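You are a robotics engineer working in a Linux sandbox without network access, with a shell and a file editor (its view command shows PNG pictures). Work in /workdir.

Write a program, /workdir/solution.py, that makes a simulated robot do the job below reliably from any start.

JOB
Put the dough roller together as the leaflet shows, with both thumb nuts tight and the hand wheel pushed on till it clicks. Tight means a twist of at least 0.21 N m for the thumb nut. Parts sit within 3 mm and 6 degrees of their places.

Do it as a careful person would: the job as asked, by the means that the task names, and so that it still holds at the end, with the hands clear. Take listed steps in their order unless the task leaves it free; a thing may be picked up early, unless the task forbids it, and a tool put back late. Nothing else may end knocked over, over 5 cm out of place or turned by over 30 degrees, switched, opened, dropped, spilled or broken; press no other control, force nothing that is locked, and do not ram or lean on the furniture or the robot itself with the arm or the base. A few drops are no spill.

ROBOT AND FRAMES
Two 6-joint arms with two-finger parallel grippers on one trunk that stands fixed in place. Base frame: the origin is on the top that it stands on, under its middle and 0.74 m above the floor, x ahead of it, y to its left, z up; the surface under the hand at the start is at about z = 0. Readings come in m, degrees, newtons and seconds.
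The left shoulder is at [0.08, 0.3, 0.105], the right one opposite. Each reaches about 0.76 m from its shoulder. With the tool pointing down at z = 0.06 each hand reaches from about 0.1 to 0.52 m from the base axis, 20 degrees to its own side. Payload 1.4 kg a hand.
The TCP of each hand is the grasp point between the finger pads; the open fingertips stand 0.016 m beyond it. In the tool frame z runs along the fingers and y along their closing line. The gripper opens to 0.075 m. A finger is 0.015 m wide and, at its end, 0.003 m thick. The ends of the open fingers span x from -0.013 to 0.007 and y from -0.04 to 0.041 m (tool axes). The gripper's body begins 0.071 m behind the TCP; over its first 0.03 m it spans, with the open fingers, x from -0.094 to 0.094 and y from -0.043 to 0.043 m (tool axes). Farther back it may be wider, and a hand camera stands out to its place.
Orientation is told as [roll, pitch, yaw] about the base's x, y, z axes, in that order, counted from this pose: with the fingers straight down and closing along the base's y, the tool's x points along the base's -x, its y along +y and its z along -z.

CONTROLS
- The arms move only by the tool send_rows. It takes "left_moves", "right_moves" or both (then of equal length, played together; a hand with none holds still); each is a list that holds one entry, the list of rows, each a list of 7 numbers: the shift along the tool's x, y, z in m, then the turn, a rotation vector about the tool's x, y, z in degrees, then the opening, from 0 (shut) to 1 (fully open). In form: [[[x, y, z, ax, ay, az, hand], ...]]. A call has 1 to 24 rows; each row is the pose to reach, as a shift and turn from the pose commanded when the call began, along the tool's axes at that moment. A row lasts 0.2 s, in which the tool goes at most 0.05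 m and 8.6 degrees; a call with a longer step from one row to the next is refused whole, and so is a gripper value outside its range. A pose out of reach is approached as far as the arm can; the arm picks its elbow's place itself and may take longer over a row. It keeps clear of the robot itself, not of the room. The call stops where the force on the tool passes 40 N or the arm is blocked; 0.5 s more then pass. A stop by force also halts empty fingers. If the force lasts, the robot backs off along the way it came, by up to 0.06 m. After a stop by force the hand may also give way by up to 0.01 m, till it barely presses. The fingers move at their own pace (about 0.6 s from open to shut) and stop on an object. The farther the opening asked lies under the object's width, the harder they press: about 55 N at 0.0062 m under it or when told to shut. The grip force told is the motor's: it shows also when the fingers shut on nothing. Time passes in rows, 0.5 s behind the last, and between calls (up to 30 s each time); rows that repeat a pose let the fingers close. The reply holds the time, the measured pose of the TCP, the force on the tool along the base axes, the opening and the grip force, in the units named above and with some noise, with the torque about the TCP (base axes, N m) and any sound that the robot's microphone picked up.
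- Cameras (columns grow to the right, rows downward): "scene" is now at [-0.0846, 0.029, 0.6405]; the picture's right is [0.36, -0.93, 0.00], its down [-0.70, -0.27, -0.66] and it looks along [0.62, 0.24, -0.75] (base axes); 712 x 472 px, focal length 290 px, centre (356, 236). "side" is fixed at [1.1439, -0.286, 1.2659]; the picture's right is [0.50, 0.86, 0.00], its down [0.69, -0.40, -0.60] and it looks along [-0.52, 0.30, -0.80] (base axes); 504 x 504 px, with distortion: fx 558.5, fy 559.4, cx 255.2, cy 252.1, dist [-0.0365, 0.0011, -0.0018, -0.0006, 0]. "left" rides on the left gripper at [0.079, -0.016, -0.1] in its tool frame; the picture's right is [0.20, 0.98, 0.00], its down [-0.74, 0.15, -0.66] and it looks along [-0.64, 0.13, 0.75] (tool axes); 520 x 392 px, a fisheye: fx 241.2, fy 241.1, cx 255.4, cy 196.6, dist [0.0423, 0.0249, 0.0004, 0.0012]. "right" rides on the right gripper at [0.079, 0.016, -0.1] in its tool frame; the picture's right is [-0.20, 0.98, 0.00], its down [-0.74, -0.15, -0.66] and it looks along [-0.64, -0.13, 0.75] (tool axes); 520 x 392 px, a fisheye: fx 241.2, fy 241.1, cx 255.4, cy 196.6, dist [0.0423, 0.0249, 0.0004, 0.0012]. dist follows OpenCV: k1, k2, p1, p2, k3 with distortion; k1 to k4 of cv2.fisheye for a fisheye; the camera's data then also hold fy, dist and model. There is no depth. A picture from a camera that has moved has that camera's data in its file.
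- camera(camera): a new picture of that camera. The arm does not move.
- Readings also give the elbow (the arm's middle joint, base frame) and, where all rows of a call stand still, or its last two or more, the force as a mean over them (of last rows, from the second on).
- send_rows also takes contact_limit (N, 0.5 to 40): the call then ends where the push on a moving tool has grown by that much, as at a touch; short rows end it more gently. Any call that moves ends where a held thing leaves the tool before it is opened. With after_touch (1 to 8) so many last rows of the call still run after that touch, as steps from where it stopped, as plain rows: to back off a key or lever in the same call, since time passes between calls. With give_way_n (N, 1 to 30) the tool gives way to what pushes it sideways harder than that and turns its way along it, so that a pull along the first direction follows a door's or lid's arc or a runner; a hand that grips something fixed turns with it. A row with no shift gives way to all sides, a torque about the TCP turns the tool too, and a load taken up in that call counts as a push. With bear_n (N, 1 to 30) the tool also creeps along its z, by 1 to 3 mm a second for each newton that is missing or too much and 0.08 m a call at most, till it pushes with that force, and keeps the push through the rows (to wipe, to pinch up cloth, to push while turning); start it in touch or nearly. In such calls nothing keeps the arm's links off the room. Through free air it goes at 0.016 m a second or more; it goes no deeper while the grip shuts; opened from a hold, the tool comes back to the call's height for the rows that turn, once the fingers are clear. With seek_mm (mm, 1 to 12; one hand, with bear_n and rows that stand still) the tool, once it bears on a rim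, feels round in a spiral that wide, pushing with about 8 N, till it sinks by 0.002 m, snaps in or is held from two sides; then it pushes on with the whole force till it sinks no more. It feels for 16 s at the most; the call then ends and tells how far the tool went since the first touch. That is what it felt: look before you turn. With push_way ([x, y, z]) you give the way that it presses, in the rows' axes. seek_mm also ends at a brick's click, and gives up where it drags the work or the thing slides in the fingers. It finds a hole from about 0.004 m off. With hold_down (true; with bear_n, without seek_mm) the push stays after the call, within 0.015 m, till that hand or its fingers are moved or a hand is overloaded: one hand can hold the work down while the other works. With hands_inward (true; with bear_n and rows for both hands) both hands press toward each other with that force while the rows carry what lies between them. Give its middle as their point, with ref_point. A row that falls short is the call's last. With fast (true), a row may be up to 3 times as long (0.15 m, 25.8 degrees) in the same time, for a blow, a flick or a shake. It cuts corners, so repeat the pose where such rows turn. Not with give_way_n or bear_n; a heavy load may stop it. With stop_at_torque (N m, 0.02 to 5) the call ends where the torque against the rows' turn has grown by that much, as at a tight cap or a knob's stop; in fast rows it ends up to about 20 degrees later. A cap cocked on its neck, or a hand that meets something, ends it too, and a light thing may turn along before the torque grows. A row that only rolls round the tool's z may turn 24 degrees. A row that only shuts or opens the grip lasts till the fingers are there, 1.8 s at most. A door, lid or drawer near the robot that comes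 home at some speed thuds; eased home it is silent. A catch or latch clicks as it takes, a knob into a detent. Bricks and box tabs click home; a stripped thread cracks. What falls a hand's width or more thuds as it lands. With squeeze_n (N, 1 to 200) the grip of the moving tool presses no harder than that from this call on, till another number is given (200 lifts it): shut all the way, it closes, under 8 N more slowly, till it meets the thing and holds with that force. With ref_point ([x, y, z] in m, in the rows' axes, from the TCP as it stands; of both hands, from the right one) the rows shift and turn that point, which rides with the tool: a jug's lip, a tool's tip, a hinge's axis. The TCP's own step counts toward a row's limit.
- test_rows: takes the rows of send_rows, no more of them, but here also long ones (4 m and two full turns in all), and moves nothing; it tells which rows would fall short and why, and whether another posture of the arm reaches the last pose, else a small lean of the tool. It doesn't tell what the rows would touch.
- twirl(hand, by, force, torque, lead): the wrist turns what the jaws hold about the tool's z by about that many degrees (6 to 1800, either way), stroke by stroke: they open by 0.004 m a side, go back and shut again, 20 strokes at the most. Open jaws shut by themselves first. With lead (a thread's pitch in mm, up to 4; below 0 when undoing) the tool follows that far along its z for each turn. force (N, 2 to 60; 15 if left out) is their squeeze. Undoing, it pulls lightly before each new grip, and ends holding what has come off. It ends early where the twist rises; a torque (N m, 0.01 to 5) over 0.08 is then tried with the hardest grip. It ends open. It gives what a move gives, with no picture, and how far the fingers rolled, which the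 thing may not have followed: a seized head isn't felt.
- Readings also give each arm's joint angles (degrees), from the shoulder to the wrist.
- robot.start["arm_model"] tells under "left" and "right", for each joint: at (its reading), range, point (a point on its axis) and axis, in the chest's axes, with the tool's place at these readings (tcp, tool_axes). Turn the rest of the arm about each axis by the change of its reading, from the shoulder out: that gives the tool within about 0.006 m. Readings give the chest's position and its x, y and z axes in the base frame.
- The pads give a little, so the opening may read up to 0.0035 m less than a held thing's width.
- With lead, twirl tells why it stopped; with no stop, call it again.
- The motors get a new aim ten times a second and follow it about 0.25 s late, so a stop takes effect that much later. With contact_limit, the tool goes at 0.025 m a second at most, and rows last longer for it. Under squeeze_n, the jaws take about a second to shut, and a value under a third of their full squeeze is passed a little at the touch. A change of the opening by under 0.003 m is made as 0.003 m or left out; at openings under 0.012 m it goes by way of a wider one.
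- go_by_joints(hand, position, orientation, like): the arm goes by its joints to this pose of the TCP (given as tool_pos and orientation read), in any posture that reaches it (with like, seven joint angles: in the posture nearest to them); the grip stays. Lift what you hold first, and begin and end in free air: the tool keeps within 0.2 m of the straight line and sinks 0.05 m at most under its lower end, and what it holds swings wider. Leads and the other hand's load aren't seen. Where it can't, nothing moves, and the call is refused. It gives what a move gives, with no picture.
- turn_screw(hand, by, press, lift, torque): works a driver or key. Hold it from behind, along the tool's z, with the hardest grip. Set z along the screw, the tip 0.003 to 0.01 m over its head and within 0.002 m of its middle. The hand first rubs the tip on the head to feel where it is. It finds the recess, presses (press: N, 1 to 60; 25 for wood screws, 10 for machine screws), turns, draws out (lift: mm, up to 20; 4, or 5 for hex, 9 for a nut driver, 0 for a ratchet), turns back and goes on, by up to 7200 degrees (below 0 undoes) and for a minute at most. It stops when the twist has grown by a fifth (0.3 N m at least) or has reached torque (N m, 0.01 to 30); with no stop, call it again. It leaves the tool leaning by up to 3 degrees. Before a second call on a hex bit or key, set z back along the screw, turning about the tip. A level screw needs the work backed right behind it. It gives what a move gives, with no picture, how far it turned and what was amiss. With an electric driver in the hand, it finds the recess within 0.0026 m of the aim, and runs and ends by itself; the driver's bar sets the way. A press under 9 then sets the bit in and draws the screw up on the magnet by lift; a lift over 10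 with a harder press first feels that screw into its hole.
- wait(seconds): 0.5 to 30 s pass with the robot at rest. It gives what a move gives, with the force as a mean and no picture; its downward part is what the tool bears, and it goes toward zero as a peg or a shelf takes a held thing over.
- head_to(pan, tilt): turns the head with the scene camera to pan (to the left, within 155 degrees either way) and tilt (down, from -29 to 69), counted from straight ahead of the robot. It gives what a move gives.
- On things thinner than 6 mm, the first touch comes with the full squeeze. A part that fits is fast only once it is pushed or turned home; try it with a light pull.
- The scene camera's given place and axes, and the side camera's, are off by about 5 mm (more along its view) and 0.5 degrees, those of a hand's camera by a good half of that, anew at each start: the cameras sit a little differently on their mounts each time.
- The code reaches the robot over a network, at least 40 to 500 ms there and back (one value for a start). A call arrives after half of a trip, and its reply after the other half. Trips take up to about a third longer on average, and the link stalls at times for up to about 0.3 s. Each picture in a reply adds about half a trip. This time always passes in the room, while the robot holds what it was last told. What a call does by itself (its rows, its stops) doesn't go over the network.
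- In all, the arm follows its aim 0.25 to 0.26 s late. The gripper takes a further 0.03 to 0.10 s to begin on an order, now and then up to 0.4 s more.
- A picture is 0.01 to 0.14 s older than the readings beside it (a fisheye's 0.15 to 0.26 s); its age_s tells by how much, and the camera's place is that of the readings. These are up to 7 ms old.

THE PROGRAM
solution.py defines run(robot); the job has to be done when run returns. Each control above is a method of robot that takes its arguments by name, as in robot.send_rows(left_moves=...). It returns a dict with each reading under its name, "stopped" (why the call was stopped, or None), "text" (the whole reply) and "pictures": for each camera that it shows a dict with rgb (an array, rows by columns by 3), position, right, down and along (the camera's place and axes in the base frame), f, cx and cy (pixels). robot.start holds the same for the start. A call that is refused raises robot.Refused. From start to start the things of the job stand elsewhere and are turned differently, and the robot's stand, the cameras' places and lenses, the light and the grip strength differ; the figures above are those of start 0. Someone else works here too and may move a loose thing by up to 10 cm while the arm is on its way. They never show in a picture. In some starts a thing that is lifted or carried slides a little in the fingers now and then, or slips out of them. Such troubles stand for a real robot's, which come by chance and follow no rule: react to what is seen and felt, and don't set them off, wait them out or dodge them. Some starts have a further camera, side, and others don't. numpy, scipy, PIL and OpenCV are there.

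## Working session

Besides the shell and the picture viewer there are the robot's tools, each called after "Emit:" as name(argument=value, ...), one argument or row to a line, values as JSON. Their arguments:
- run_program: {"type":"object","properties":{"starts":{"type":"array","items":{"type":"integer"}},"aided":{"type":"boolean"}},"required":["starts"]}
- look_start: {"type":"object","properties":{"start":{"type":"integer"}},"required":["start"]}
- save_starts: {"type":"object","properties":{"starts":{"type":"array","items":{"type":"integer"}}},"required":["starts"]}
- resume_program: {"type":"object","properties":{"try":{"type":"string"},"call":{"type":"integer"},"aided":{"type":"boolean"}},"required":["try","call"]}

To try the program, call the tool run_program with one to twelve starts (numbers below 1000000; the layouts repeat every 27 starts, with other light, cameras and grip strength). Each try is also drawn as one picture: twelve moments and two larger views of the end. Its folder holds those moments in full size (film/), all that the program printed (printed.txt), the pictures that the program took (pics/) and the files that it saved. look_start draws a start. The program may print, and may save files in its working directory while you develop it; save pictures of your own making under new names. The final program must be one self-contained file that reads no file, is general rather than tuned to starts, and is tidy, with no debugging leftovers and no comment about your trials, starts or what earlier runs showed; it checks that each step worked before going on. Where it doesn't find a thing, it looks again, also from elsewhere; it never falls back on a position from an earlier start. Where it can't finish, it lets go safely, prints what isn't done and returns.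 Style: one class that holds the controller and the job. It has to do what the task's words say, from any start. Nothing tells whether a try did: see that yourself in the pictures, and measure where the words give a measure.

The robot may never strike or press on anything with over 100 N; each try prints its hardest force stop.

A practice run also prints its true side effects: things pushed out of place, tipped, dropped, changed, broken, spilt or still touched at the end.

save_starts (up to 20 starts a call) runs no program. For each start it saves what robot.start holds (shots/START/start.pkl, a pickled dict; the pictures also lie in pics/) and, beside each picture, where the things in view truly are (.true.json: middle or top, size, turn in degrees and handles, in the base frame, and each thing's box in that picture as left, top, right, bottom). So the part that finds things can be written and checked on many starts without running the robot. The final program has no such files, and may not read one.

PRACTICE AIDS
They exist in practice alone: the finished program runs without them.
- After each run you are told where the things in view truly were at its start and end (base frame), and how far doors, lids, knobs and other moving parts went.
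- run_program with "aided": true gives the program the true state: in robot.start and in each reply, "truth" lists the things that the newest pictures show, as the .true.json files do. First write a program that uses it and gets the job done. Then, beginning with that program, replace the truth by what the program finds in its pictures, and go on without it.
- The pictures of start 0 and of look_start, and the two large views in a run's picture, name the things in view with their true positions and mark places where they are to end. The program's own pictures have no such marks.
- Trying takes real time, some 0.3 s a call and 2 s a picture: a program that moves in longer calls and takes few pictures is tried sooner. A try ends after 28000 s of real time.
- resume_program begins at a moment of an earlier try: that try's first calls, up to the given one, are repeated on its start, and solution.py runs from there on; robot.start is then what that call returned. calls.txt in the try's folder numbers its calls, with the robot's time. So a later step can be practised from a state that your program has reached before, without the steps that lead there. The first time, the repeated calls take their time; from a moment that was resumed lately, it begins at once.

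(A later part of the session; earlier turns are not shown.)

```bash
cd /workdir && cat src/d_vision.py src/e_hand.py
```

```text
# ---------------------------------------------------------------- pictures

def ramp(value, zero, one):
    return np.clip((value - zero) / (one - zero), 0, 1)


def view_of(picture):
    """A picture made ready for fitting: its lens, its colours, and where it is usable."""
    rgb = picture["rgb"].astype(np.float32)
    axes = np.array([picture["right"], picture["down"], picture["along"]], float).T
    view = Record(pose=pose(rot(rotvec(axes)), picture["position"]), fisheye=picture.get("model") == "fisheye",
                  focal=np.array([picture["f"], picture.get("fy", picture["f"])]),
                  centre=np.array([picture["cx"], picture["cy"]]), dist=picture.get("dist"), rgb=picture["rgb"],
                  sees=lambda P: P[:, 2] > 0.02)
    view.colour = cv2.GaussianBlur(rgb @ np.float32([[1 / 3, 1.2, 0.5], [1 / 3, -1.2, 0.5], [1 / 3, 0, -1]]), (0, 0), 0.6)
    view.free = np.zeros(rgb.shape[:2], np.uint8)
    view.free[2:-2, 2:-2] = 1
    if view.fisheye:
        view.free[norm(np.indices(rgb.shape[:2]).T - view.centre[::-1], axis=-1).T > 285] = 0
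    view.whole = view.free.copy()
    return view


def tints_of(view):
    """For each tint, how much each pixel looks like it rather than like the wooden table."""
    rgb, usable = view.rgb.astype(np.float32), view.free > 0
    r, g, b = np.moveaxis(np.log(cv2.GaussianBlur(rgb, (0, 0), 0.8) + 25), -1, 0)
    light, red, yellow = (r + g + b) / 3, 1.6 * (r - g), 1.2 * ((r + g) / 2 - b)
    grey = usable & (np.abs(red) < 0.22) & (np.abs(yellow) < 0.25) & (light > 4.0)
    if grey.sum() > 500:
        red, yellow = red - np.percentile(red[grey], 20), yellow - np.percentile(yellow[grey], 15)
    wood = np.float32(usable & (light > 4.3) & (red > 0.15) & (red < 0.75) & (yellow > 0.17) & (yellow < 1.6 * red) & (yellow > 0.8 * red))
    wide = [cv2.GaussianBlur(cv2.resize(wood * a, None, fx=0.25, fy=0.25, interpolation=cv2.INTER_AREA), (0, 0), 5)
            + 0.01 * np.median(a[wood > 0] if wood.any() else a) for a in (light, red, yellow, 1 + 0 * light)]
    table = [cv2.resize(a / wide[3], rgb.shape[1::-1]) for a in wide[:3]]
    light, hue = light - table[0], (red + yellow) / np.maximum(table[1] + table[2], 0.3)
    tints = np.zeros((6,) + rgb.shape[:2], np.float32)
    tints[WHITE] = ramp(hue, 0.65, 0.35) * ramp(yellow, -0.25, -0.15) * ramp(light, -0.2, 0.1)
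    tints[RED] = ramp(red - table[1], 0.1, 0.35) * ramp(red - yellow, 0.05, 0.2)
    tints[BLUE] = ramp(yellow, -0.05, -0.2)
    tints[BLACK] = ramp(hue + 0.5 * np.minimum(light + 0.2, 0), 0.7, 0.4) * ramp(yellow, -0.25, -0.1) * ramp(light, 0.15, -0.15)
    shine = ramp(light, 0.08, 0.22) * ramp(hue + light, 0.55, 0.8)
    tints[BRASS] = np.maximum(ramp(yellow - table[2], 0.12, 0.3), shine) * ramp(hue, 0.15, 0.35) * ramp(red - yellow, 0.3, 0.15)
    return tints


def project(view, P):
    """Pixels of points in the camera's frame."""
    if not view.fisheye:
        return P[..., :2] / np.maximum(P[..., 2:], 1e-3) * view.focal + view.centre
    off = np.hypot(P[..., 0], P[..., 1]) + 1e-12
    angle = np.minimum(np.arctan2(off, P[..., 2]), 1.4)
    bent = angle * np.polyval([*view.dist[::-1], 1], angle * angle)
    return P[..., :2] * (bent / off)[..., None] * view.focal + view.centre


def sample(image, pixels):
    flat = pixels.astype(np.float32).reshape(len(pixels), -1, 2)
    return cv2.remap(image, flat, None, cv2.INTER_LINEAR).reshape(pixels.shape[:-1] + image.shape[2:])


def read(view, T, P):
    """The colours along a band of points on a thing at T (base frame), its mean tints, and whether all of it is seen."""
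    pixels = project(view, apply(inv(view.pose) @ T, P))
    return Record(colour=sample(view.colour, pixels).mean(1), tints=[sample(t, pixels).mean() for t in view.tints],
                  seen=sample(view.free, pixels).min() > 0)


def finger_lines(side, width):
    return (FINGERS + np.array([[Y], [-Y]]) * width / 2) * [1, side, 1]


def hide(view, P, border=2):
    """Marks the picture as unusable within the hull of these points (camera frame)."""
    hull = cv2.convexHull(np.int32(np.clip(project(view, P), -5000, 5000).round()))
    cv2.fillPoly(view.free, [hull], 0)
    cv2.polylines(view.free, [hull], True, 0, 2 * border)


def hide_hand(view, side, width, mount):
    share = np.linspace(0, 1, 5)[:, None, None]
    body = np.array([[8, -62, -68], [8, 0, -68], [8, 62, -68], [8, 62, -110], [8, -62, -110]]) / 1e3
    roots = [line[0] + np.array([[6, 0, 0], [-90, 0, 0], [6, -line[0, 1] * 1e3, 0], [-90, -line[0, 1] * 1e3, 0]]) / 1e3
             for line in finger_lines(side, width)]
    for corners in (*finger_lines(side, width), body, *roots):
        hide(view, apply(inv(mount), (corners * share + np.roll(corners, 1, 0) * (1 - share)).reshape(-1, 3)))


def hide_balls(view, balls):
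    """Marks the picture as unusable behind these balls (base frame)."""
    P = apply(inv(view.pose), balls[:, :3])
    for pixel, depth, radius in zip(project(view, P), P[:, 2], balls[:, 3]):
        if depth > 0.1 and norm(pixel) < 3000:
            cv2.circle(view.free, tuple(map(int, pixel)), int(1.15 * view.focal[0] * radius / depth + 4), 0, -1)


def past_fingers(P, eye, width):
    """Which points (tool frame) the hand's camera sees beside or before the fingers."""
    seen = P[:, 2] > -0.06
    for axis, level in ((0, 0.007), (1, width / 2), (1, -width / 2)):
        share = (level - eye[axis]) / (P[:, axis] - eye[axis] + 1e-12)
        x, y, z = (eye + share[:, None] * (P - eye)).T * 1e3
        thick = np.interp(-z, [-15, 12, 50], [3, 8, 24])
        inside = (z < 16) & (x < 7.5) & (x > np.interp(-z, [-16, 2, 33, 68], [-6, -22, -48, -82]))
        inside &= (np.abs(y) > 500 * width - 0.8) & (np.abs(y) < 500 * width + thick + 1)
        seen &= ~(inside & (share > 0) & (share < 1.004))
    return seen


def finger_edges(side, width):
    """Points on the fingers' outlines: place, tangent and weight, as edges_in gives them."""
    P, tangent = [], []
    for line, (k, count) in product(finger_lines(side, width), ((0, 5), (1, 20), (2, 10), (4, 14), (5, 10))):
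        P.append(line[k] + np.linspace(0.1, 0.9, count)[:, None] * (line[k + 1] - line[k]))
        tangent.append(np.tile(0.002 * unit(line[k + 1] - line[k]), (count, 1)))
    return np.vstack(P), np.vstack(tangent), np.ones(sum(map(len, P)))


def find_mount(view, side, width):
    """Where the hand's camera sits in the tool frame, from the fingers that it sees."""
    nominal = inv(np.diag([1, side, 1, 1]) @ MOUNT @ np.diag([side, 1, 1, 1]))
    edges = P, tangent, _ = finger_edges(side, width)
    pixels = project(view, apply(nominal, P))
    normals = unit(project(view, apply(nominal, P + 0.01 * tangent)) - pixels)[:, ::-1] * [1, -1]
    middles = pixels.reshape(2, -1, 2).mean(1).repeat(len(P) // 2, 0)
    normals *= np.sign(((pixels - middles) * normals).sum(1))[:, None]
    shifts = np.array(list(product(np.arange(-0.012, 0.0121, 0.0015), repeat=3)))
    pixels = project(view, apply(nominal, P + shifts[:, None]))
    light = np.log(cv2.GaussianBlur(view.colour[..., 0], (0, 0), 1.0) + 15)
    contrast = np.clip(sample(light, pixels + 2 * normals) - sample(light, pixels - 2 * normals), -0.3, 0.3).mean(1)
    found = align(view, edges, nominal @ shift(shifts[contrast.argmax()]), nominal, variance(3, 3, 3, 0.2, 0.2, 0.2), (3, 2, 2, 1.5))
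    return inv(found.pose)


def edges_in(view, shape, T, others=()):
    """The visible edge points of a shape at pose T; `others` are (shape, pose) that may hide them. Camera frame."""
    index, P, _ = seen_edges(shape, inv(T)[:3, 3])
    rays = apply(T, P)
    keep = np.flatnonzero((sample(view.free, project(view, rays)) > 0) & view.sees(rays)) if len(P) else index
    for other, where in others:
        back = inv(where)
        keep = keep[ray_hits(other, back[:3, 3], rays[keep] @ back[:3, :3].T).min(1) > 0.997]
    return P[keep], (shape.tangent * shape.step)[index[keep]], shape.weight[index[keep]]


def match(view, pixels, normals, reach):
    """The offset along each normal to the likeliest edge in the picture, and how clear that edge is."""
    step = 0.5 if reach < 4 else 1.0
    across = np.arange(-reach - 1.5 * step - 0.5, reach + 1.5 * step + 0.51, step)
    along = np.multiply.outer([-1.0, 0, 1], normals[:, ::-1] * [1, -1]).swapaxes(0, 1)
    strip = sample(view.colour, pixels[:, None, None] + across[:, None, None] * normals[:, None, None] + along[:, None]).mean(2)
    k = round(1 / step)
    slope = norm(strip[:, k:] - strip[:, :-k], axis=-1) / (strip[..., 0].mean(1, keepdims=True) + 25)
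    across = (across[k:] + across[:-k]) / 2
    peak = (slope[:, 1:-1] >= slope[:, 2:]) & (slope[:, 1:-1] > slope[:, :-2])
    best = (peak * np.sqrt(np.minimum(slope[:, 1:-1], 0.2)) * np.exp(-(across[1:-1] / reach) ** 2)).argmax(1) + 1
    rows = np.arange(len(best))
    a, b, c = (slope[rows, best + k] for k in (-1, 0, 1))
    offset = across[best] + step * np.clip(0.5 * (a - c) / (a - 2 * b + c - 1e-9), -0.5, 0.5)
    return offset, ramp(b, 0.015, 0.075) * peak[rows, best - 1] * (sample(view.free, pixels + offset[:, None] * normals) > 0)


def align(view, edges, T, prior, spread, reaches, slack=0.0):
    """Moves pose T till the edge points lie on the picture's edges. `spread` is the prior's covariance.

    A seventh unknown lets the outline swell by a fraction of a pixel, as blur makes it do."""
    P, tangent, weight = edges
    if len(P) < 8:
        return Record(pose=T, quality=0.0, support=0.0, information=np.zeros((6, 6)))
    stiffness = np.eye(7) / 0.2 ** 2
    stiffness[:6, :6] = np.linalg.inv(spread)
    for reach in reaches:
        Q = apply(T, P)
        pixels = project(view, Q)
        run = (project(view, Q + 0.01 * tangent @ T[:3, :3].T) - pixels) * 100
        normals = unit(run)[:, ::-1] * [1, -1]
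        loose = np.hypot(1, slack * view.focal[0] / norm(Q, axis=1, keepdims=True))
        offset, clear = match(view, pixels, normals * loose, reach)
        share = weight * np.minimum(1, norm(run, axis=1) / 2)
        slope = np.stack([((project(view, Q + 1e-5 * e) - pixels) * normals).sum(1) * 1e5 for e in T[:3, :3].T], 1) / loose
        swell = (slope * (P - P.mean(0))).sum(1)
        J = np.column_stack([slope, np.cross(P, slope), unit(swell) * np.sqrt(len(P))])
        back, d = np.r_[gap(np.eye(4), inv(T) @ prior), 0], np.zeros(7)
        for scale in (0.6, 0.6, 0.25, 0.25, 0.25):
            trust = share * clear / (1 + ((offset - J @ d) / max(0.5, reach * scale)) ** 2) ** 2
            H = (J.T * trust) @ J
            d = np.linalg.solve(H + stiffness, J.T @ (trust * offset) + stiffness @ back)
        T = T @ twist(d[:6])
    support = (share * clear * (np.abs(offset - J @ d) < 0.8)).sum()
    return Record(pose=T, quality=support / share.sum(), support=support,
                  information=H[:6, :6] - np.outer(H[6, :6], H[6, :6]) / (H[6, 6] + stiffness[6, 6]))


def fit(view, shape, T, spread, others=(), prior=None, wide=False):
    prior = T if prior is None else prior
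    for reaches in [(14, 10, 7)] * wide + [(4, 3, 3), (2, 2, 1.5)]:
        found = align(view, edges_in(view, shape, T, others), T, prior, spread, reaches, shape.slack)
        T = found.pose
    return found


def agreement(view, shape, poses, depth):
    """For each pose (camera frame), how well the colours change across the shape's outline."""
    eyes = inv(poses)[:, :3, 3] - shape.centre
    _, first, group = np.unique(np.round(np.column_stack([4 * unit(eyes), 2 * np.log2(norm(eyes, axis=1))])),
                                axis=0, return_index=True, return_inverse=True)
    marks = np.float32([outline(shape, eye + shape.centre) for eye in eyes[first]])[group]
    poses, stack, score, usable = np.float32(poses), view.tints.reshape(6, -1), 0, True
    height, width = view.free.shape
    for way in (-1, 1):
        pixels = project(view, apply(poses, marks[..., :3] + way * depth * marks[..., 3:6]))
        cell = np.int32(np.clip(pixels[..., 1] + 0.5, 0, height - 1)) * width + np.int32(np.clip(pixels[..., 0] + 0.5, 0, width - 1))
        score, usable = score - way * stack[marks[..., 6].astype(int), cell], usable & (view.free.ravel()[cell] > 0)
    return (score * usable).sum(1) / np.maximum(usable.sum(1), 0.6 * usable.shape[1])


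def climb(view, shape, poses, spread, rounds=5, count=300):
    """A random search round these poses (camera frame), narrowing as it goes. Gives the best and its score."""
    random, root = np.random.default_rng(0), np.linalg.cholesky(spread + 1e-14 * np.eye(6))
    pixel = norm(apply(poses[0], shape.centre)) / view.focal[0]
    reach = np.sqrt(np.diag(spread)[:3].max() + np.diag(spread)[3:].max() * shape.extent.max() ** 2 / 2)
    for k in range(rounds):
        steps = random.normal(size=(count, 6)) @ root.T * 0.55 ** k
        poses = np.concatenate([poses, poses[np.arange(count) % len(poses)] @ pose(rot(steps[:, 3:]), steps[:, :3])])
        score = agreement(view, shape, poses, float(np.clip(reach * 0.55 ** k / 2, 1.5 * pixel, 0.008)))
        poses = poses[np.argsort(-score)[:8]]
    return poses[0], score.max()


def seek(view, shape, expected, spread, others=()):
    """Fits a shape that is about where it is expected, from the more starting points the worse it fits.

    An unlikely pose loses some of its quality."""
    random, root, best = np.random.default_rng(0), np.linalg.cholesky(spread), Record(quality=-1)
    for k in range(11):
        if k == 1:
            start = climb(view, shape, expected[None], 4 * spread)[0]
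        else:
            start = expected if k < 3 else best.pose @ twist(1.5 * root @ random.normal(size=6))
        found = fit(view, shape, start, spread, others, expected, wide=k > 1)
        d = gap(np.eye(4), inv(expected) @ found.pose)
        found.quality -= 0.2 - 8 / (40 + d @ np.linalg.solve(spread, d))
        best = max(best, found, key=lambda f: f.quality)
        if best.quality > 0.8 - 0.015 * k:
            break
    return best


def variance(*sigma):
    """A pose's covariance from its spread: three lengths in mm, three angles in degrees."""
    return np.diag(np.r_[np.array(sigma[:3]) / 1e3, rad(sigma[3:])] ** 2)


def spot(view, kind, centre, radius, count, allowed=None, side=0):
    """Looks for things of a kind that stand on the table round `centre`. Gives fits in the base frame, best first."""
    shape, rest, eye = SHAPES[kind], LIES[kind][side] if side else RESTS[kind], inv(view.pose)
    size = norm(shape.extent[:2])
    step = float(np.clip(size / 6, 0.005, 0.012))
    grid = np.array(list(product(np.arange(-radius, radius + step, step), repeat=2))) + centre[:2]
    main = max(shape.solids, key=lambda s: (s.tint != PLAIN) * s.half.prod() * (norm(s.mid[:2]) < 0.02))
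    grid = np.column_stack([grid, 0 * grid[:, 0] + apply(rest, main.mid)[2]])
    pixels = project(view, apply(eye, grid)).reshape(round(len(grid) ** 0.5), -1, 2)
    likely = np.where(sample(view.free, pixels) > 0, sample(view.tints[main.tint], pixels), size > 0.15).ravel() > 0.3
    grid = grid[likely | (kind in ("leaflet", "frame"))]
    grid = grid[allowed(grid)] if allowed and len(grid) else grid
    if not len(grid):
        return []
    period = PERIODS.get(kind, 2 * np.pi)
    yaws = np.arange(-period / 2, period / 2, min(1.6 * step / size, 0.5))
    pick = np.random.default_rng(0).permutation(len(grid) * len(yaws))[:30000]
    spots = np.column_stack([grid[pick // len(yaws), :2], yaws[pick % len(yaws)]])
    poses = eye @ planar(*spots.T) @ rest
    score = np.concatenate([agreement(view, shape, poses[k:k + 3000], min(0.8 * step, 0.008)) for k in range(0, len(poses), 3000)])
    turn = np.degrees(yaws[1] - yaws[0]) if len(yaws) > 1 else 0.1
    level = np.kron(np.eye(2), rest[:3, :3].T)
    found = []
    while len(found) < count and score.max() > 0.15:
        close = norm(spots[:, :2] - spots[score.argmax(), :2], axis=1) < max(0.03, 0.35 * size)
        tries, left = [], np.where(close, score, -1)
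        while len(tries) < 3 and left.max() > 0.65 * score.max():
            best = left.argmax()
            T, colour = climb(view, shape, poses[best:best + 1], level @ variance(*[step * 1e3] * 2, 1.5, 0, 0, turn) @ level.T, 4, 150)
            tries.append(fit(view, shape, T, level @ variance(5, 5, 2, 0.5, 0.5, 8) @ level.T))
            tries[-1].colour = colour
            left[np.abs(wrap(spots[:, 2] - spots[best, 2], period)) < 0.6] = -1
        found.append(max(tries, key=lambda f: f.quality + 2 * f.colour))
        found[-1].pose = view.pose @ found[-1].pose
        score[close] = -1
    return sorted(found, key=lambda f: -f.quality - f.colour)


def spot_fallen(view, kind, centre, radius, count, allowed):
    """The same for blocks that may lie on any side, or lean on something."""
    fallen = []
    for side in range(3):
        for rough in spot(view, kind, centre, radius, count, allowed, side):
            if rough.colour > 0.35:
                T = seek(view, SHAPES[kind], inv(view.pose) @ rough.pose, variance(3, 3, 3, 8, 8, 8)).pose
                found = max((fit(view, SHAPES[kind], T @ flip, variance(2, 2, 2, 3, 3, 3)) for flip in (np.eye(4), FLIPS[kind])),
                            key=lambda f: f.quality)
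                found.colour, found.pose = agreement(view, SHAPES[kind], found.pose[None], 0.002)[0], view.pose @ found.pose
                fallen.append(found)
    return sorted(fallen, key=lambda f: -2 * f.quality - f.colour)


def spot_tins(view, xs, ys):
    """Looks for tins by their edges alone, since they mirror the table's colour. Gives poses in the base frame."""
    shape, eye = SHAPES["tin"], view.pose[:3, 3]
    x, y = np.array(list(product(xs, ys))).T
    poses = inv(view.pose) @ planar(x, y, np.arctan2(y - eye[1], x - eye[0]))
    _, P, out = seen_edges(shape, inv(poses)[:, :3, 3].mean(0))
    inner, outer = (project(view, apply(poses, P + way * 0.005 * out)) for way in (-1, 1))
    a, b = sample(view.colour, inner), sample(view.colour, outer)
    contrast = np.minimum(norm(a - b, axis=-1) / (a[..., 0] + b[..., 0] + 50), 0.1)
    score, found = (contrast * sample(view.free, inner) * sample(view.free, outer)).mean(1), []
    for _ in range(3):
        close = np.hypot(x - x[score.argmax()], y - y[score.argmax()]) < 0.1
        fits = [fit(view, shape, T, variance(10, 10, 2, 0.3, 0.3, 0.1)) for T in poses[np.argsort(-score * close)[:4]]]
        found.append(max(fits, key=lambda f: f.quality * f.support))
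        score[close] = 0
    return [view.pose @ f.pose for f in found if f.quality > 0.42 and f.support > 70]


# ---------------------------------------------------------------- the hand's bulk, and ways to hold things

def hand_balls(side, width):
    """Rows of place (tool frame) and radius that fill the hand."""
    rows = [(x, y, -85.5, 14.5) for x, y in product(np.linspace(-80, -7, 6), np.linspace(-29, 29, 5))]
    for t in np.linspace(0, 1, 9):
        rows += [(-89 + 91 * t, y, -76, 5) for y in (-38, 38)] + [(x, -38 + 76 * t, -76, 5) for x in (-89, 2)]
    rows += [(-44, 0, z, 30) for z in (-120, -145)] + [(89, -18 * side, -112, 20)] + [(x, 0, -135, 14) for x in (0, 30, 60)]
    for z, r in ((13.5, 2), (9, 2), (4.5, 2.2), (0, 2.4), (-6, 3), (-13, 3.8), (-22, 5.5), (-33, 8), (-46, 11), (-60, 12)):
        far = np.interp(-z, [-15.3, 2, 33, 58], [-6, -23, -58, -94])
        rows += [(x, s * (500 * width + r), z, r) for x in np.linspace(7 - r, far + r, 6) for s in (-1, 1)]
    return np.array(rows) / 1e3


def link_balls(points):
    """Balls along the arm's links, from the points on its joints' axes."""
    balls = []
    for first, radius, count in ((1, 0.045, 7), (2, 0.04, 8), (3, 0.04, 3)):
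        share = np.linspace(0, 1, count)[:, None]
        P = points[..., first, None, :] * (1 - share) + points[..., first + 1, None, :] * share
        balls.append(np.concatenate([P, 0 * P[..., :1] + radius], -1))
    return np.concatenate(balls, -2)


def room_for(P, radius, obstacles, enough=0.03):
    """The least distance of each set of balls from the obstacles, which are (shape, pose)."""
    radius, flat = np.broadcast_to(radius, P.shape[:-1]).ravel(), P.reshape(-1, 3).T.copy()
    room = np.full(len(radius), enough)
    for shape, T in obstacles:
        middle, half = apply(T, shape.centre), np.abs(T[:3, :3]) @ shape.extent + enough
        near = np.flatnonzero(flat[2] - radius < middle[2] + half[2])
        for k in (0, 1):
            near = near[np.abs(flat[k, near] - middle[k]) - radius[near] < half[k]]
        if len(near):
            room[near] = np.minimum(room[near], distance(shape, apply(inv(T), flat[:, near].T)) - radius[near])
    return room.reshape(P.shape[:-1]).min(-1)


def room_at_bases(P, radius):
    """The least distance of each set of balls from the space that the robot keeps free round its arms' feet."""
    P = np.abs(np.stack([P[..., 0], np.abs(P[..., 1]), P[..., 2]], -1) - arm_base(1))
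    foot, column = (norm(np.maximum(P - core, 0), axis=-1) for core in ([0.017, 0.091, 0.039], [0, 0, 0.13]))
    return (np.minimum(foot - 0.036, column - 0.07) - radius).min(-1)


TIP = np.array([0.001, 0, 0.012])


def holds(points, headings, leans, best_lean, tilts=(0,), tip=TIP):
    """Tool poses in a part's frame with the fingertips at these points (mm), and how awkward each is."""
    rows = np.array([(*p, h, lean, t) for p, h, lean, t in product(points, headings, leans, tilts)])
    R = Rotation.from_euler("ZXY", rows[:, [3, 5, 4]] * [1, 1, -1], degrees=True).as_matrix() @ DOWN
    return pose(R, rows[:, :3] / 1e3 - R @ tip), ((rows[:, 4] - best_lean) / 50) ** 2 + (rows[:, 5] / 40) ** 2 + (rows[:, 1] / 45) ** 2


def handling(grasps, width, entry, turns, above=None, fall=0, loose=0, span=0, way=Z, mass=0.0, turn_cost=0.0,
             skews=(0,), tilts=(0,), tolerance=(0.6, 0.6, 2.5, 2, 2, 1.5)):
    """How a kind of part is held (`width`) and where it begins to engage (`entry`, along `way` from its seat).

    `turns` are the ways round in which it may go in, `fall` is how far it may slide home by itself, and `loose`
    how far from home it then stays. It engages `span` to either side of its middle. In a tight place the fingers
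    may come askew or tilted, since they right the part as they close."""
    return Record(grasps=grasps[0], cost=grasps[1], width=width / 1e3, entry=entry / 1e3, above=(above or entry + 28) / 1e3,
                  fall=fall / 1e3, loose=loose / 1e3, ends=np.outer([-span, span], Y) / 1e3, way=way, mass=mass, turns=turns,
                  turn_cost=turn_cost + np.zeros(len(turns)), skews=list(product(skews, tilts)), tolerance=variance(*tolerance))


LEANS, HALF_TURN = range(-45, 51, 5), turned(Z, [0, 180])
NUT_RIM = (0, 0, 12)
LOWER_AXIS = SLOT_FLOOR + BRASS_HEIGHT
UPPER_AXIS = LOWER_AXIS + BLUE_HEIGHT - 0.2
BLOCK = dict(width=25.4, turns=HALF_TURN, skews=(0, 15, -15, 30, -30), tilts=(0, 20, -20))
ROLLER = dict(grasps=holds([(0, 0, 0)], (-90, 90), LEANS, -15, range(-30, 31, 10), 0 * TIP), width=44, entry=9, span=CHEEK,
              mass=0.68, turns=turned(Y, range(-40, 41, 10)), turn_cost=(np.arange(-40, 41, 10) / 35) ** 2,
              tolerance=(0.8, 0.8, 2.5, 0.7, 6, 0.5))
HANDLING = {
    "bearing": handling(holds([(0, 0, 11)], (0, 180), LEANS, 10), entry=POST_TOP - SLOT_FLOOR, fall=45, mass=0.13, **BLOCK),
    "block": handling(holds([(0, 0, 30)], (0, 180), LEANS, 10), entry=POST_TOP - LOWER_AXIS, fall=20, mass=0.04, **BLOCK),
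    "cap": handling(holds([(0, 0, 16)], (0, 180), LEANS, 10), entry=POST_TOP - UPPER_AXIS, fall=15, mass=0.13, **BLOCK),
    "drive roller": handling(above=POST_TOP - LOWER_AXIS + 20, **ROLLER),
    "upper roller": handling(above=POST_TOP - UPPER_AXIS + 25, **ROLLER),
    "bridge": handling(holds([(0, y, 13) for y in (0, 25, -25, 55, -55)], (-90, 90), LEANS, -15), 22, STUD_TOP - POST_TOP,
                       (turned(Y, [0, -4, -8])[:, None] @ HALF_TURN).reshape(-1, 4, 4), fall=6, span=CHEEK, mass=0.27,
                       turn_cost=np.repeat([0, 1.5, 4], 2), skews=(0, 15, -15, 30, -30), tolerance=(0.4, 0.4, 2, 0.7, 2, 0.2)),
    "nut": handling(holds([NUT_RIM], range(0, 360, 20), range(0, 51, 5), 20), 31, STUD_TOP - NUT_SEAT,
                    turned(Z, range(0, 360, 20)), loose=7.5),
    "plate": handling(holds([(0, y, 7) for y in (0, 20, -20, 45, -45, 70, -70)], (-90, 90), LEANS, -15), 55,
                      REST_PIN_TOP - REST_TOP, (turned(Y, [0, 5, -5])[:, None] @ HALF_TURN).reshape(-1, 4, 4), above=29, fall=9,
                      span=PLATE_Y, mass=0.08, turn_cost=np.repeat([0, 0.3, 0.3], 2), skews=(0, 8, -8, 15, -15), tolerance=(0.5, 0.5, 2, 1, 2, 0.3)),
    "wheel": handling(holds([(-29, 0, 5)], (0,), range(10, 61, 5), 25), 16, 18, turned(Y, range(-30, 31, 10)), way=-Y, mass=0.19),
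}

PLACES, HEADINGS = np.array(list(product(np.arange(0.12, 0.5, 0.04), np.arange(-0.3, 0.7, 0.04), [0]))), turned(Z, np.arange(16) * 22.5)
VANTAGES = holds([(x, y, z) for x, y in ((0, 0), (-50, 0), (0, 50), (0, -50), (50, 0)) for z in (55, 85, 120)],
                 range(0, 360, 30), (-20, 0, 20, 40), (0, 25, -25, 45, -45))[0]

# Ways to hold a block that has to be tipped over: across its width or its length, from all round.
TIPPING = {kind: [handling((holds([1e3 * SHAPES[kind].centre], headings, leans, 0)[0], 0), width, 0, [], skews=(0, 15, -15))
                  for headings, leans, width in (((0, 180), range(-180, 180, 5), 25.4),
                                                 ((90, 270), [*range(-145, -34, 5), *range(35, 146, 5)], 40.8))] for kind in BLOCKS}

# Look-alikes are sought together, and large things first.
ROLLERS, BUSHES = ("drive roller", "upper roller"), ("bearing", "cap")
STANDS = {"drive roller": "cradle", "upper roller": "cradle", "wheel": "stand"}
FAMILIES = [ROLLERS, ("wheel",), ("plate",), ("bridge",), ("block",), BUSHES, ("nut",)]


def lie_of(thing):
    """The way of resting on the table that is nearest to how a thing lies."""
    if thing.kind not in BLOCKS:
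        return RESTS[thing.kind]
    return max(*LIES[thing.kind], FLIPS[thing.kind], key=lambda lie: lie[2, :3] @ thing.pose[2, :3])


def family_of(kind):
    return next(family for family in FAMILIES if kind in family)


# The leaflet's steps: a kind of part, and its seats in the frame.
STEPS = [(kind, [shift(np.array(seat) / 1e3) for seat in seats]) for kind, seats in (
    ("bearing", [(0, s * CHEEK, SLOT_FLOOR) for s in (1, -1)]),
    ("drive roller", [(0, 0, LOWER_AXIS)]),
    ("block", [(0, s * CHEEK, LOWER_AXIS) for s in (1, -1)]),
    ("upper roller", [(0, 0, UPPER_AXIS)]),
    ("cap", [(0, s * CHEEK, UPPER_AXIS) for s in (1, -1)]),
    ("bridge", [(0, 0, POST_TOP)]),
    ("nut", [(STUD, s * CHEEK, NUT_SEAT) for s in (1, -1)]),
    ("plate", [(s * PLATE_X, 0, REST_TOP) for s in (1, -1)]),
    ("wheel", [(0, -147, LOWER_AXIS)]))]
```

```bash
cd /workdir && cat src/f_control.py
```

```text
# ---------------------------------------------------------------- the controller and the job

PLAY = rad([0.5, 1.1, 1.0, 1.2, 1.1, 0.8])          # how far a joint's aim must lead before friction lets it go
SCATTER = rad([0.15, 0.2, 0.3, 0.15, 0.1, 0.1])     # how exactly a joint then stops
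STIFFNESS = np.array([80.0, 80, 80, 10, 10, 10])    # N m per radian
STEADY = np.r_[rad([1.5, 1.2, 1.2, 3.5, 2, 2]), 0.006, 0.006]   # how far an arm's joints and its foot may be off
PASSING = np.r_[[0.0015] * 3, rad([0.35] * 3)]                  # and its tool on top of that, anew in each posture
LIFT, UNFOLD = np.array([0.0, -1, 0, 0, 0, 0]), np.array([0.0, 0, -1, 0, 0, 0])
TOUCH, GRIP_PLAY, MARGIN, HOVER = 0.0015, 0.0035, 0.025, 0.045
STROKE_STEP = 7.0                                   # degrees between the grasps round a nut
TWIST, WRIST_DRAG = 0.45, 0.25                      # N m: what a nut is given, and what friction adds to the reading


class Assembler:
    def __init__(self, robot):
        self.robot = robot
        self.arms = [Record(name=name, side=side, held=None, failed=[], opening=FULL_OPENING, lead=np.array([-PLAY, PLAY]),
                            error=np.zeros(14), doubt=np.diag(np.r_[STEADY, PASSING] ** 2), sighted=np.zeros(6))
                     for name, side in (("left", 1), ("right", -1))]
        self.things, self.fitted, self.fixtures, self.mistaken = [], [], [], []
        self.frame, self.built, self.snapped, self.untidy = None, SHAPES["frame"], False, False
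        self.take(robot.start)

    # ------------------------------------------------------------ where the arms are
    # A posture holds the joints as the motors read them. `error` is what the cameras show them to be off by.

    def take(self, reply):
        self.reply = reply
        self.snapped |= "snap" in reply.get("text", "")
        for arm in self.arms:
            R = Rotation.from_euler("xyz", reply[arm.name + "_orientation"], degrees=True).as_matrix() @ DOWN
            arm.q, arm.width = inverse(arm.side, pose(R, reply[arm.name + "_tool_pos"])), reply[arm.name + "_width"]
            if np.isnan(arm.q).any():
                angles = np.delete(reply[arm.name + "_joint angles"], 2) - 90 * np.eye(6)[4]
                arm.q = rad(angles) * [-arm.side, 1, 1, 1, arm.side, -arm.side]

    def tool(self, arm, q=None):
        T = forward(arm.side, (arm.q if q is None else q) + arm.error[:6])[0]
        return shift([*arm.error[6:8], 0]) @ T @ twist(arm.error[8:])

    def posture(self, arm, T):
        return inverse(arm.side, shift([*-arm.error[6:8], 0]) @ T @ twist(-arm.error[8:])) - arm.error[:6]

    def motion(self, arm, point, q=None):
        """How each joint moves and turns a point that rides with the tool."""
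        return jacobian(arm.side, (arm.q if q is None else q) + arm.error[:6], point - [*arm.error[6:8], 0])

    def balls(self, arm, q, width):
        T, points, _ = forward(arm.side, q + arm.error[:6])
        hand = hand_balls(arm.side, width)
        P = apply(T @ twist(arm.error[8:]), hand[:, :3])
        hand = np.concatenate([P, np.broadcast_to(hand[:, 3:], P.shape[:-1] + (1,))], -1)
        return np.concatenate([hand, link_balls(points)], -2) + [*arm.error[6:8], 0, 0]

    def obstacles(self, without=None):
        return self.fixtures + [(SHAPES[t.kind], t.pose) for t in self.things + self.fitted
                                if t is not without and not any(t is arm.held for arm in self.arms)]

    def room(self, arm, q, width, without=None, floor=-0.006):
        """For each posture, how far the arm and what it holds stay from everything else."""
        balls, hand = self.balls(arm, q, width), hand_balls(arm.side, width)
        if arm.held and arm.held is not without:
            P = SHAPES[arm.held.kind].P
            P = apply(self.tool(arm, q) @ arm.held.grip, P[::len(P) // 250 + 1])
            balls = np.concatenate([balls, np.concatenate([P, 0 * P[..., :1]], -1)], -2)
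        T, points, axes = forward(arm.side, q)
        wrist_out = ((points[..., 4, :] - points[..., 0, :]) * np.cross(axes[..., 1, :], Z)).sum(-1) - 0.06
        return np.min([(balls[..., 2] - balls[..., 3]).min(-1) - floor, wrist_out, room_at_bases(apply(T, hand[:, :3]), hand[:, 3]),
                       room_for(balls[..., :3], balls[..., 3], self.obstacles(without))], 0)

    # ------------------------------------------------------------ moving

    def bend(self, arm, q, force, point):
        """How far the aim must lie beyond a posture for this force at a point."""
        return np.asarray(force) @ self.motion(arm, point, q)[:3] / STIFFNESS

    def sag(self, arm, q):
        if not arm.held:
            return 0 * q
        return self.bend(arm, q, 9.8 * HANDLING[arm.held.kind].mass * Z, (self.tool(arm, q) @ arm.held.grip)[:3, 3])

    def rest(self, arm, q):
        """The aim at which no joint wants to leave a posture."""
        return q + arm.lead.mean(0) + self.sag(arm, q)

    def anchor(self, arm):
        """Sets the aim anew where the arm stands, or just above if that is refused, since rows count from the aim."""
        for lift in np.arange(0, 0.2, 0.02):
            arm.aim = np.clip(self.rest(arm, arm.q) + lift * (LIFT + UNFOLD), LOW + 0.01, HIGH - 0.01)
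            T = forward(arm.side, arm.aim)[0]
            with suppress(self.robot.Refused):
                return self.take(self.robot.go_by_joints(
                    hand=arm.name, position=T[:3, 3].tolist(), like=list(self.reply[arm.name + "_joint angles"]),
                    orientation=Rotation.from_matrix(T[:3, :3] @ DOWN).as_euler("xyz", degrees=True).tolist()))
        raise RuntimeError(f"the {arm.name} arm is stuck")

    def play(self, arm, aims, pace=1.0, **options):
        """Leads the arm's aim through these joint angles. False if something stopped it."""
        rows = [arm.aim]
        for aim in np.clip(aims, LOW + 0.002, HIGH - 0.002):
            T = forward(arm.side, np.linspace(rows[-1], aim, 9))[0]
            steps = gap(T[:-1], T[1:])
            count = 8 * max(norm(steps[:, :3], axis=1).max() / 0.047, norm(steps[:, 3:], axis=1).max() / rad(8.2),
                            np.abs(aim - rows[-1]).max() / rad(80)) / pace
            rows += list(np.linspace(rows[-1], aim, int(count) + 2)[1:])
        for first in range(1, len(rows), 24):
            part = np.array(rows[first - 1:first + 24])
            T = forward(arm.side, part)[0]
            steps = gap(np.eye(4), inv(T[0]) @ T[1:])
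            moves = np.column_stack([steps[:, :3], np.degrees(steps[:, 3:]), [arm.opening / FULL_OPENING] * len(steps)])
            self.take(self.robot.send_rows(**{arm.name + "_moves": [moves.tolist()]}, **options))
            arm.aim = part[-1]
            stopped = self.reply["stopped"] or "out of reach" in self.reply["text"]
            if stopped:
                self.anchor(arm)
            self.mind_grip(arm)
            if stopped:
                return False
        return True

    def mind_grip(self, arm):
        """Breaks off what is being done if the fingers no longer have their part."""
        if arm.held and abs(arm.width - arm.held.width) > GRIP_PLAY:
            arm.held.pose = self.tool(arm) @ arm.held.grip
            self.forget(arm.held)
            arm.held, self.untidy = None, True
            raise InterruptedError("a part was lost")

    def follow(self, arm, path, pace=1.0, pause=0, relax=True, free=True):
        """Goes through postures, leading each joint by its play, and relaxes at the end."""
        aims, last, way = [], arm.q, np.zeros(6)
        if np.isnan(path[-1]).any():
            return False
        for q in np.array(path)[~np.isnan(path).any(1)]:
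            before, way = way, np.where(np.abs(q - last) > rad(0.03), np.sign(q - last), 0)
            lead = arm.lead.mean(0) + way * (arm.lead[1] - arm.lead[0]) / 2
            if (way != before).any() and (pause or not aims):
                aims.append(last + lead + self.sag(arm, last))
            aims += [q + lead + self.sag(arm, q)] * (1 + pause)
            last, run = q, np.abs(q - last)
        aims += [aims[-1]] * (3 - pause) + [self.rest(arm, last)] * relax
        arrived = self.play(arm, aims, pace)
        if arrived and free:
            miss = np.clip(last - arm.q, -0.025, 0.025) * (run > rad(0.6)) * (0.2 if run.max() < rad(25) else 0.07)
            arm.lead = np.clip(arm.lead + miss * [1 + (way < 0), 1 + (way > 0)], [-2.6 * PLAY, 0.1 * PLAY], [-0.1 * PLAY, 2.6 * PLAY])
        return arrived

    def glide(self, arm, T, pace=0.5, **options):
        """Takes the tool straight to a pose."""
        start = self.tool(arm)
        path = self.posture(arm, between(start, T, int(norm(T[:3, 3] - start[:3, 3]) / 0.02) + 1))
        return self.follow(arm, path, pace, **options)

    def trim(self, arm, T, point, tolerance, tries=3):
        """Brings the tool to a pose with as few joints as will do. `point` (tool frame) is what has to be right.

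        Friction allows no small steps, so a joint takes a run-up for them. True if the tool had to be moved."""
        scale = 1 / np.sqrt(np.diag(tolerance))
        for done in range(tries):
            here = self.tool(arm) @ shift(point)
            miss = gap(here, T @ shift(point)) * scale
            J, options = self.motion(arm, here[:3, 3]) * scale[:, None], []
            for used in np.array(list(product((False, True), repeat=6))):
                change = np.zeros(6)
                change[used] = np.linalg.solve(J[:, used].T @ J[:, used] + 400 * np.eye(used.sum()), J[:, used].T @ miss)
                change = np.clip(arm.q + change, LOW + 0.02, HIGH - 0.02) * used - arm.q * used
                options.append((norm(miss - J @ change) ** 2 + norm(J * SCATTER * used) ** 2 + 0.5 * used.any(), change))
            change = min(options, key=lambda option: option[0])[1]
            if np.abs(miss).max() < 1 or not change.any():
                return done > 0
            run_up = -np.sign(change) * rad(0.8) * (np.abs(change) < rad(0.7))
            if not self.follow(arm, [arm.q + run_up] * int(run_up.any()) + [arm.q + change], pause=1):
                break
        return True

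    def route(self, arm, goal):
        """Postures that lead to the goal clear of everything: straight, over the top, or by a detour."""
        start, random = arm.q, np.random.default_rng(0)
        ends = self.room(arm, np.array([start, goal]), arm.opening, floor=0.04)
        ups = [(q, LIFT if q[1] > 0.15 or q[2] < 1.1 else UNFOLD) for q in (start, goal)]

        def shortfall(path):
            q = np.vstack([np.linspace(a, b, int(np.abs(b - a).max() / 0.025) + 2) for a, b in zip([start] + path, path)])
            P = self.tool(arm, q)[:, :3, 3]
            gone = np.r_[0, np.cumsum(norm(np.diff(P, axis=0), axis=1))]
            need = np.minimum(MARGIN, np.minimum(ends[0] + 0.15 * gone, ends[1] + 0.15 * (gone[-1] - gone)) - 0.002)
            return (need - self.room(arm, q, arm.opening, floor=0.04)).max()

        def routes():
            yield [goal]
            for lifts in sorted(product(range(5), repeat=2), key=sum)[1:]:
                yield [q + rad(10) * lift * up for (q, up), lift in zip(ups, lifts) if lift] + [goal]
            for _ in range(150):
                via = [q + random.uniform(5, 35) * rad(up + random.normal(size=6) * [0.3, 0.2, 0.5, 0.7, 0.5, 0.7]) for q, up in ups]
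                yield [np.clip(q, LOW + 0.05, HIGH - 0.05) for q in via] + [goal]

        best = (np.inf, None)
        for count, path in enumerate(routes()):
            best = min(best, (shortfall(path), path), key=lambda option: option[0])
            if best[0] <= (0.003 if count > 24 else 0):
                break
        return best[1]

    def travel(self, arm, goal):
        """Goes to a posture, with the other arm out of the way. False if it doesn't get there."""
        other = self.arms[arm is self.arms[0]]
        if other.q[0] * other.side < 1.2 or self.tool(other)[2, 3] < 0.18:
            self.follow(other, self.route(other, self.parked(other)), pause=1)
        for _ in range(2):
            if np.abs(arm.q - goal).max() > 0.06:
                self.follow(arm, self.route(arm, np.clip(goal, LOW, HIGH)), pause=1)
        return np.abs(arm.q - goal).max() < 0.15

    def parked(self, arm, heading=75):
        return rad([heading * arm.side, -15, 95, 82, 0, 0])

    def set_fingers(self, arm, opening):
        arm.opening = min(opening, FULL_OPENING)
        self.play(arm, [arm.aim] * 2)

    def relax(self, arm):
        self.play(arm, [self.rest(arm, arm.q)])

    def rise(self, arm, height, way=Z):
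        """Moves the tool straight up, or as nearly so as the joints allow."""
        if not self.glide(arm, shift(height * way) @ self.tool(arm)):
            self.follow(arm, [arm.q + LIFT * height / 0.4], 0.5)

    # ------------------------------------------------------------ looking

    def look(self, arm):
        return self.hand_view(arm, self.robot.camera(camera=arm.name)["pictures"][arm.name])

    def hand_view(self, arm, picture):
        view = view_of(picture)
        hide_hand(view, arm.side, arm.width, arm.mount)
        view.pose, view.tints = self.tool(arm) @ arm.mount, tints_of(view)
        return view

    def look_round(self, pan, tilt):
        self.take(self.robot.head_to(pan=pan, tilt=tilt))
        return self.robot.camera(camera="scene")["pictures"]["scene"]

    def scene_view(self, picture):
        view = view_of(picture)
        for arm in self.arms:
            hide_balls(view, self.balls(arm, arm.q, arm.width))
        view.tints = tints_of(view)
        return view

    def screens(self, arm, view, without):
        """What may hide a thing in this view, in the camera's frame."""
        eye = inv(view.pose)
        screens = [(shape, eye @ T) for shape, T in self.obstacles() if T is not without and shape is not SHAPES["leaflet"]]
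        return screens + ([(SHAPES[arm.held.kind], inv(arm.mount) @ arm.held.grip)] if arm and arm.held else [])

    def sight(self, arm, view, shape, T, doubt, enough):
        """Fits a thing that stands at about T, and learns from it how far the arm's readings are off."""
        keep = np.r_[[1] * 8, [np.exp(-4 * norm(arm.q - arm.sighted) ** 2)] * 6]
        arm.doubt = np.outer(keep, keep) * arm.doubt + np.diag((1.1 - keep ** 2) * np.r_[0.03 * STEADY, PASSING] ** 2)
        arm.error, arm.sighted = keep * arm.error, arm.q
        view.pose = self.tool(arm) @ arm.mount
        steady = np.kron(np.eye(2), T[:3, :3].T) @ np.column_stack([self.motion(arm, T[:3, 3]), np.eye(6)[:, :2]])
        H = -np.hstack([steady, adjoint(inv(T) @ self.tool(arm))])
        expected, spread = inv(view.pose) @ T, H @ arm.doubt @ H.T + doubt
        found = seek(view, shape, expected, spread, self.screens(arm, view, T))
        if found.quality < enough or found.support < 25:
            return None
        gain = arm.doubt @ H.T @ np.linalg.inv(spread)
        arm.error = arm.error + gain @ gap(np.eye(4), inv(expected) @ found.pose)
        arm.doubt = arm.doubt - gain @ (spread - np.linalg.inv(found.information + np.linalg.inv(spread))) @ gain.T
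        view.pose = self.tool(arm) @ arm.mount
        return view.pose @ found.pose

    def sight_frame(self, arm, view):
        self.sight(arm, view, self.built, self.frame, variance(0.05, 0.05, 0.05, 0.01, 0.01, 0.01), 0.55)

    def sight_held(self, arm, view):
        """Finds how the held part sits in the fingers."""
        close = Record(**vars(view) | {"free": view.whole, "sees": lambda P: past_fingers(apply(arm.mount, P), arm.mount[:3, 3], arm.width)})
        others, carry = [(other, inv(view.pose) @ T) for other, T in self.obstacles()], adjoint(inv(arm.held.grip))
        found = seek(close, SHAPES[arm.held.kind], inv(arm.mount) @ arm.held.grip, carry @ variance(2.5, 1, 2.5, 1.5, 4, 1.5) @ carry.T, others)
        if found.quality > 0.53:
            arm.held.grip = arm.mount @ found.pose

    def outlook(self, arm, tools, point, thing):
        """How steeply the hand's camera looks down on a point from each tool pose: a sine, or -1 if something is in between."""
        rays = (tools @ arm.mount)[:, :3, 3] - point
        clear = past_fingers(apply(inv(tools), point[None])[:, 0], arm.mount[:3, 3], FULL_OPENING)
        for shape, T in self.obstacles(thing):
            clear &= ray_hits(shape, apply(inv(T), point), rays @ T[:3, :3]).min(1) > 1
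        return np.where(clear, unit(rays)[:, 2], -1)

    def look_at(self, thing):
        """Takes a hand to where its camera has a good view of a thing's place. Gives that arm."""
        point = apply(thing.pose, SHAPES[thing.kind].centre) + 0.015 * Z
        tools, merits = shift(point) @ VANTAGES, []
        for arm in self.arms:
            outlook = 5 * self.outlook(arm, tools, point, thing) - 15 * norm((tools @ arm.mount)[:, :3, 3] - point, axis=1)
            few = np.argsort(-outlook - self.ease(arm, tools))[:300]
            merit = outlook[few] + self.merit(arm, tools[few], FULL_OPENING, None, -0.012)
            merits.append((merit.max(), arm, tools[few[merit.argmax()]]))
        merit, arm, tool = max(merits, key=lambda way: way[0])
        if np.isfinite(merit):
            arm.opening = FULL_OPENING
            self.travel(arm, self.posture(arm, tool))
            arm.failed.append(tool)
        return arm
```

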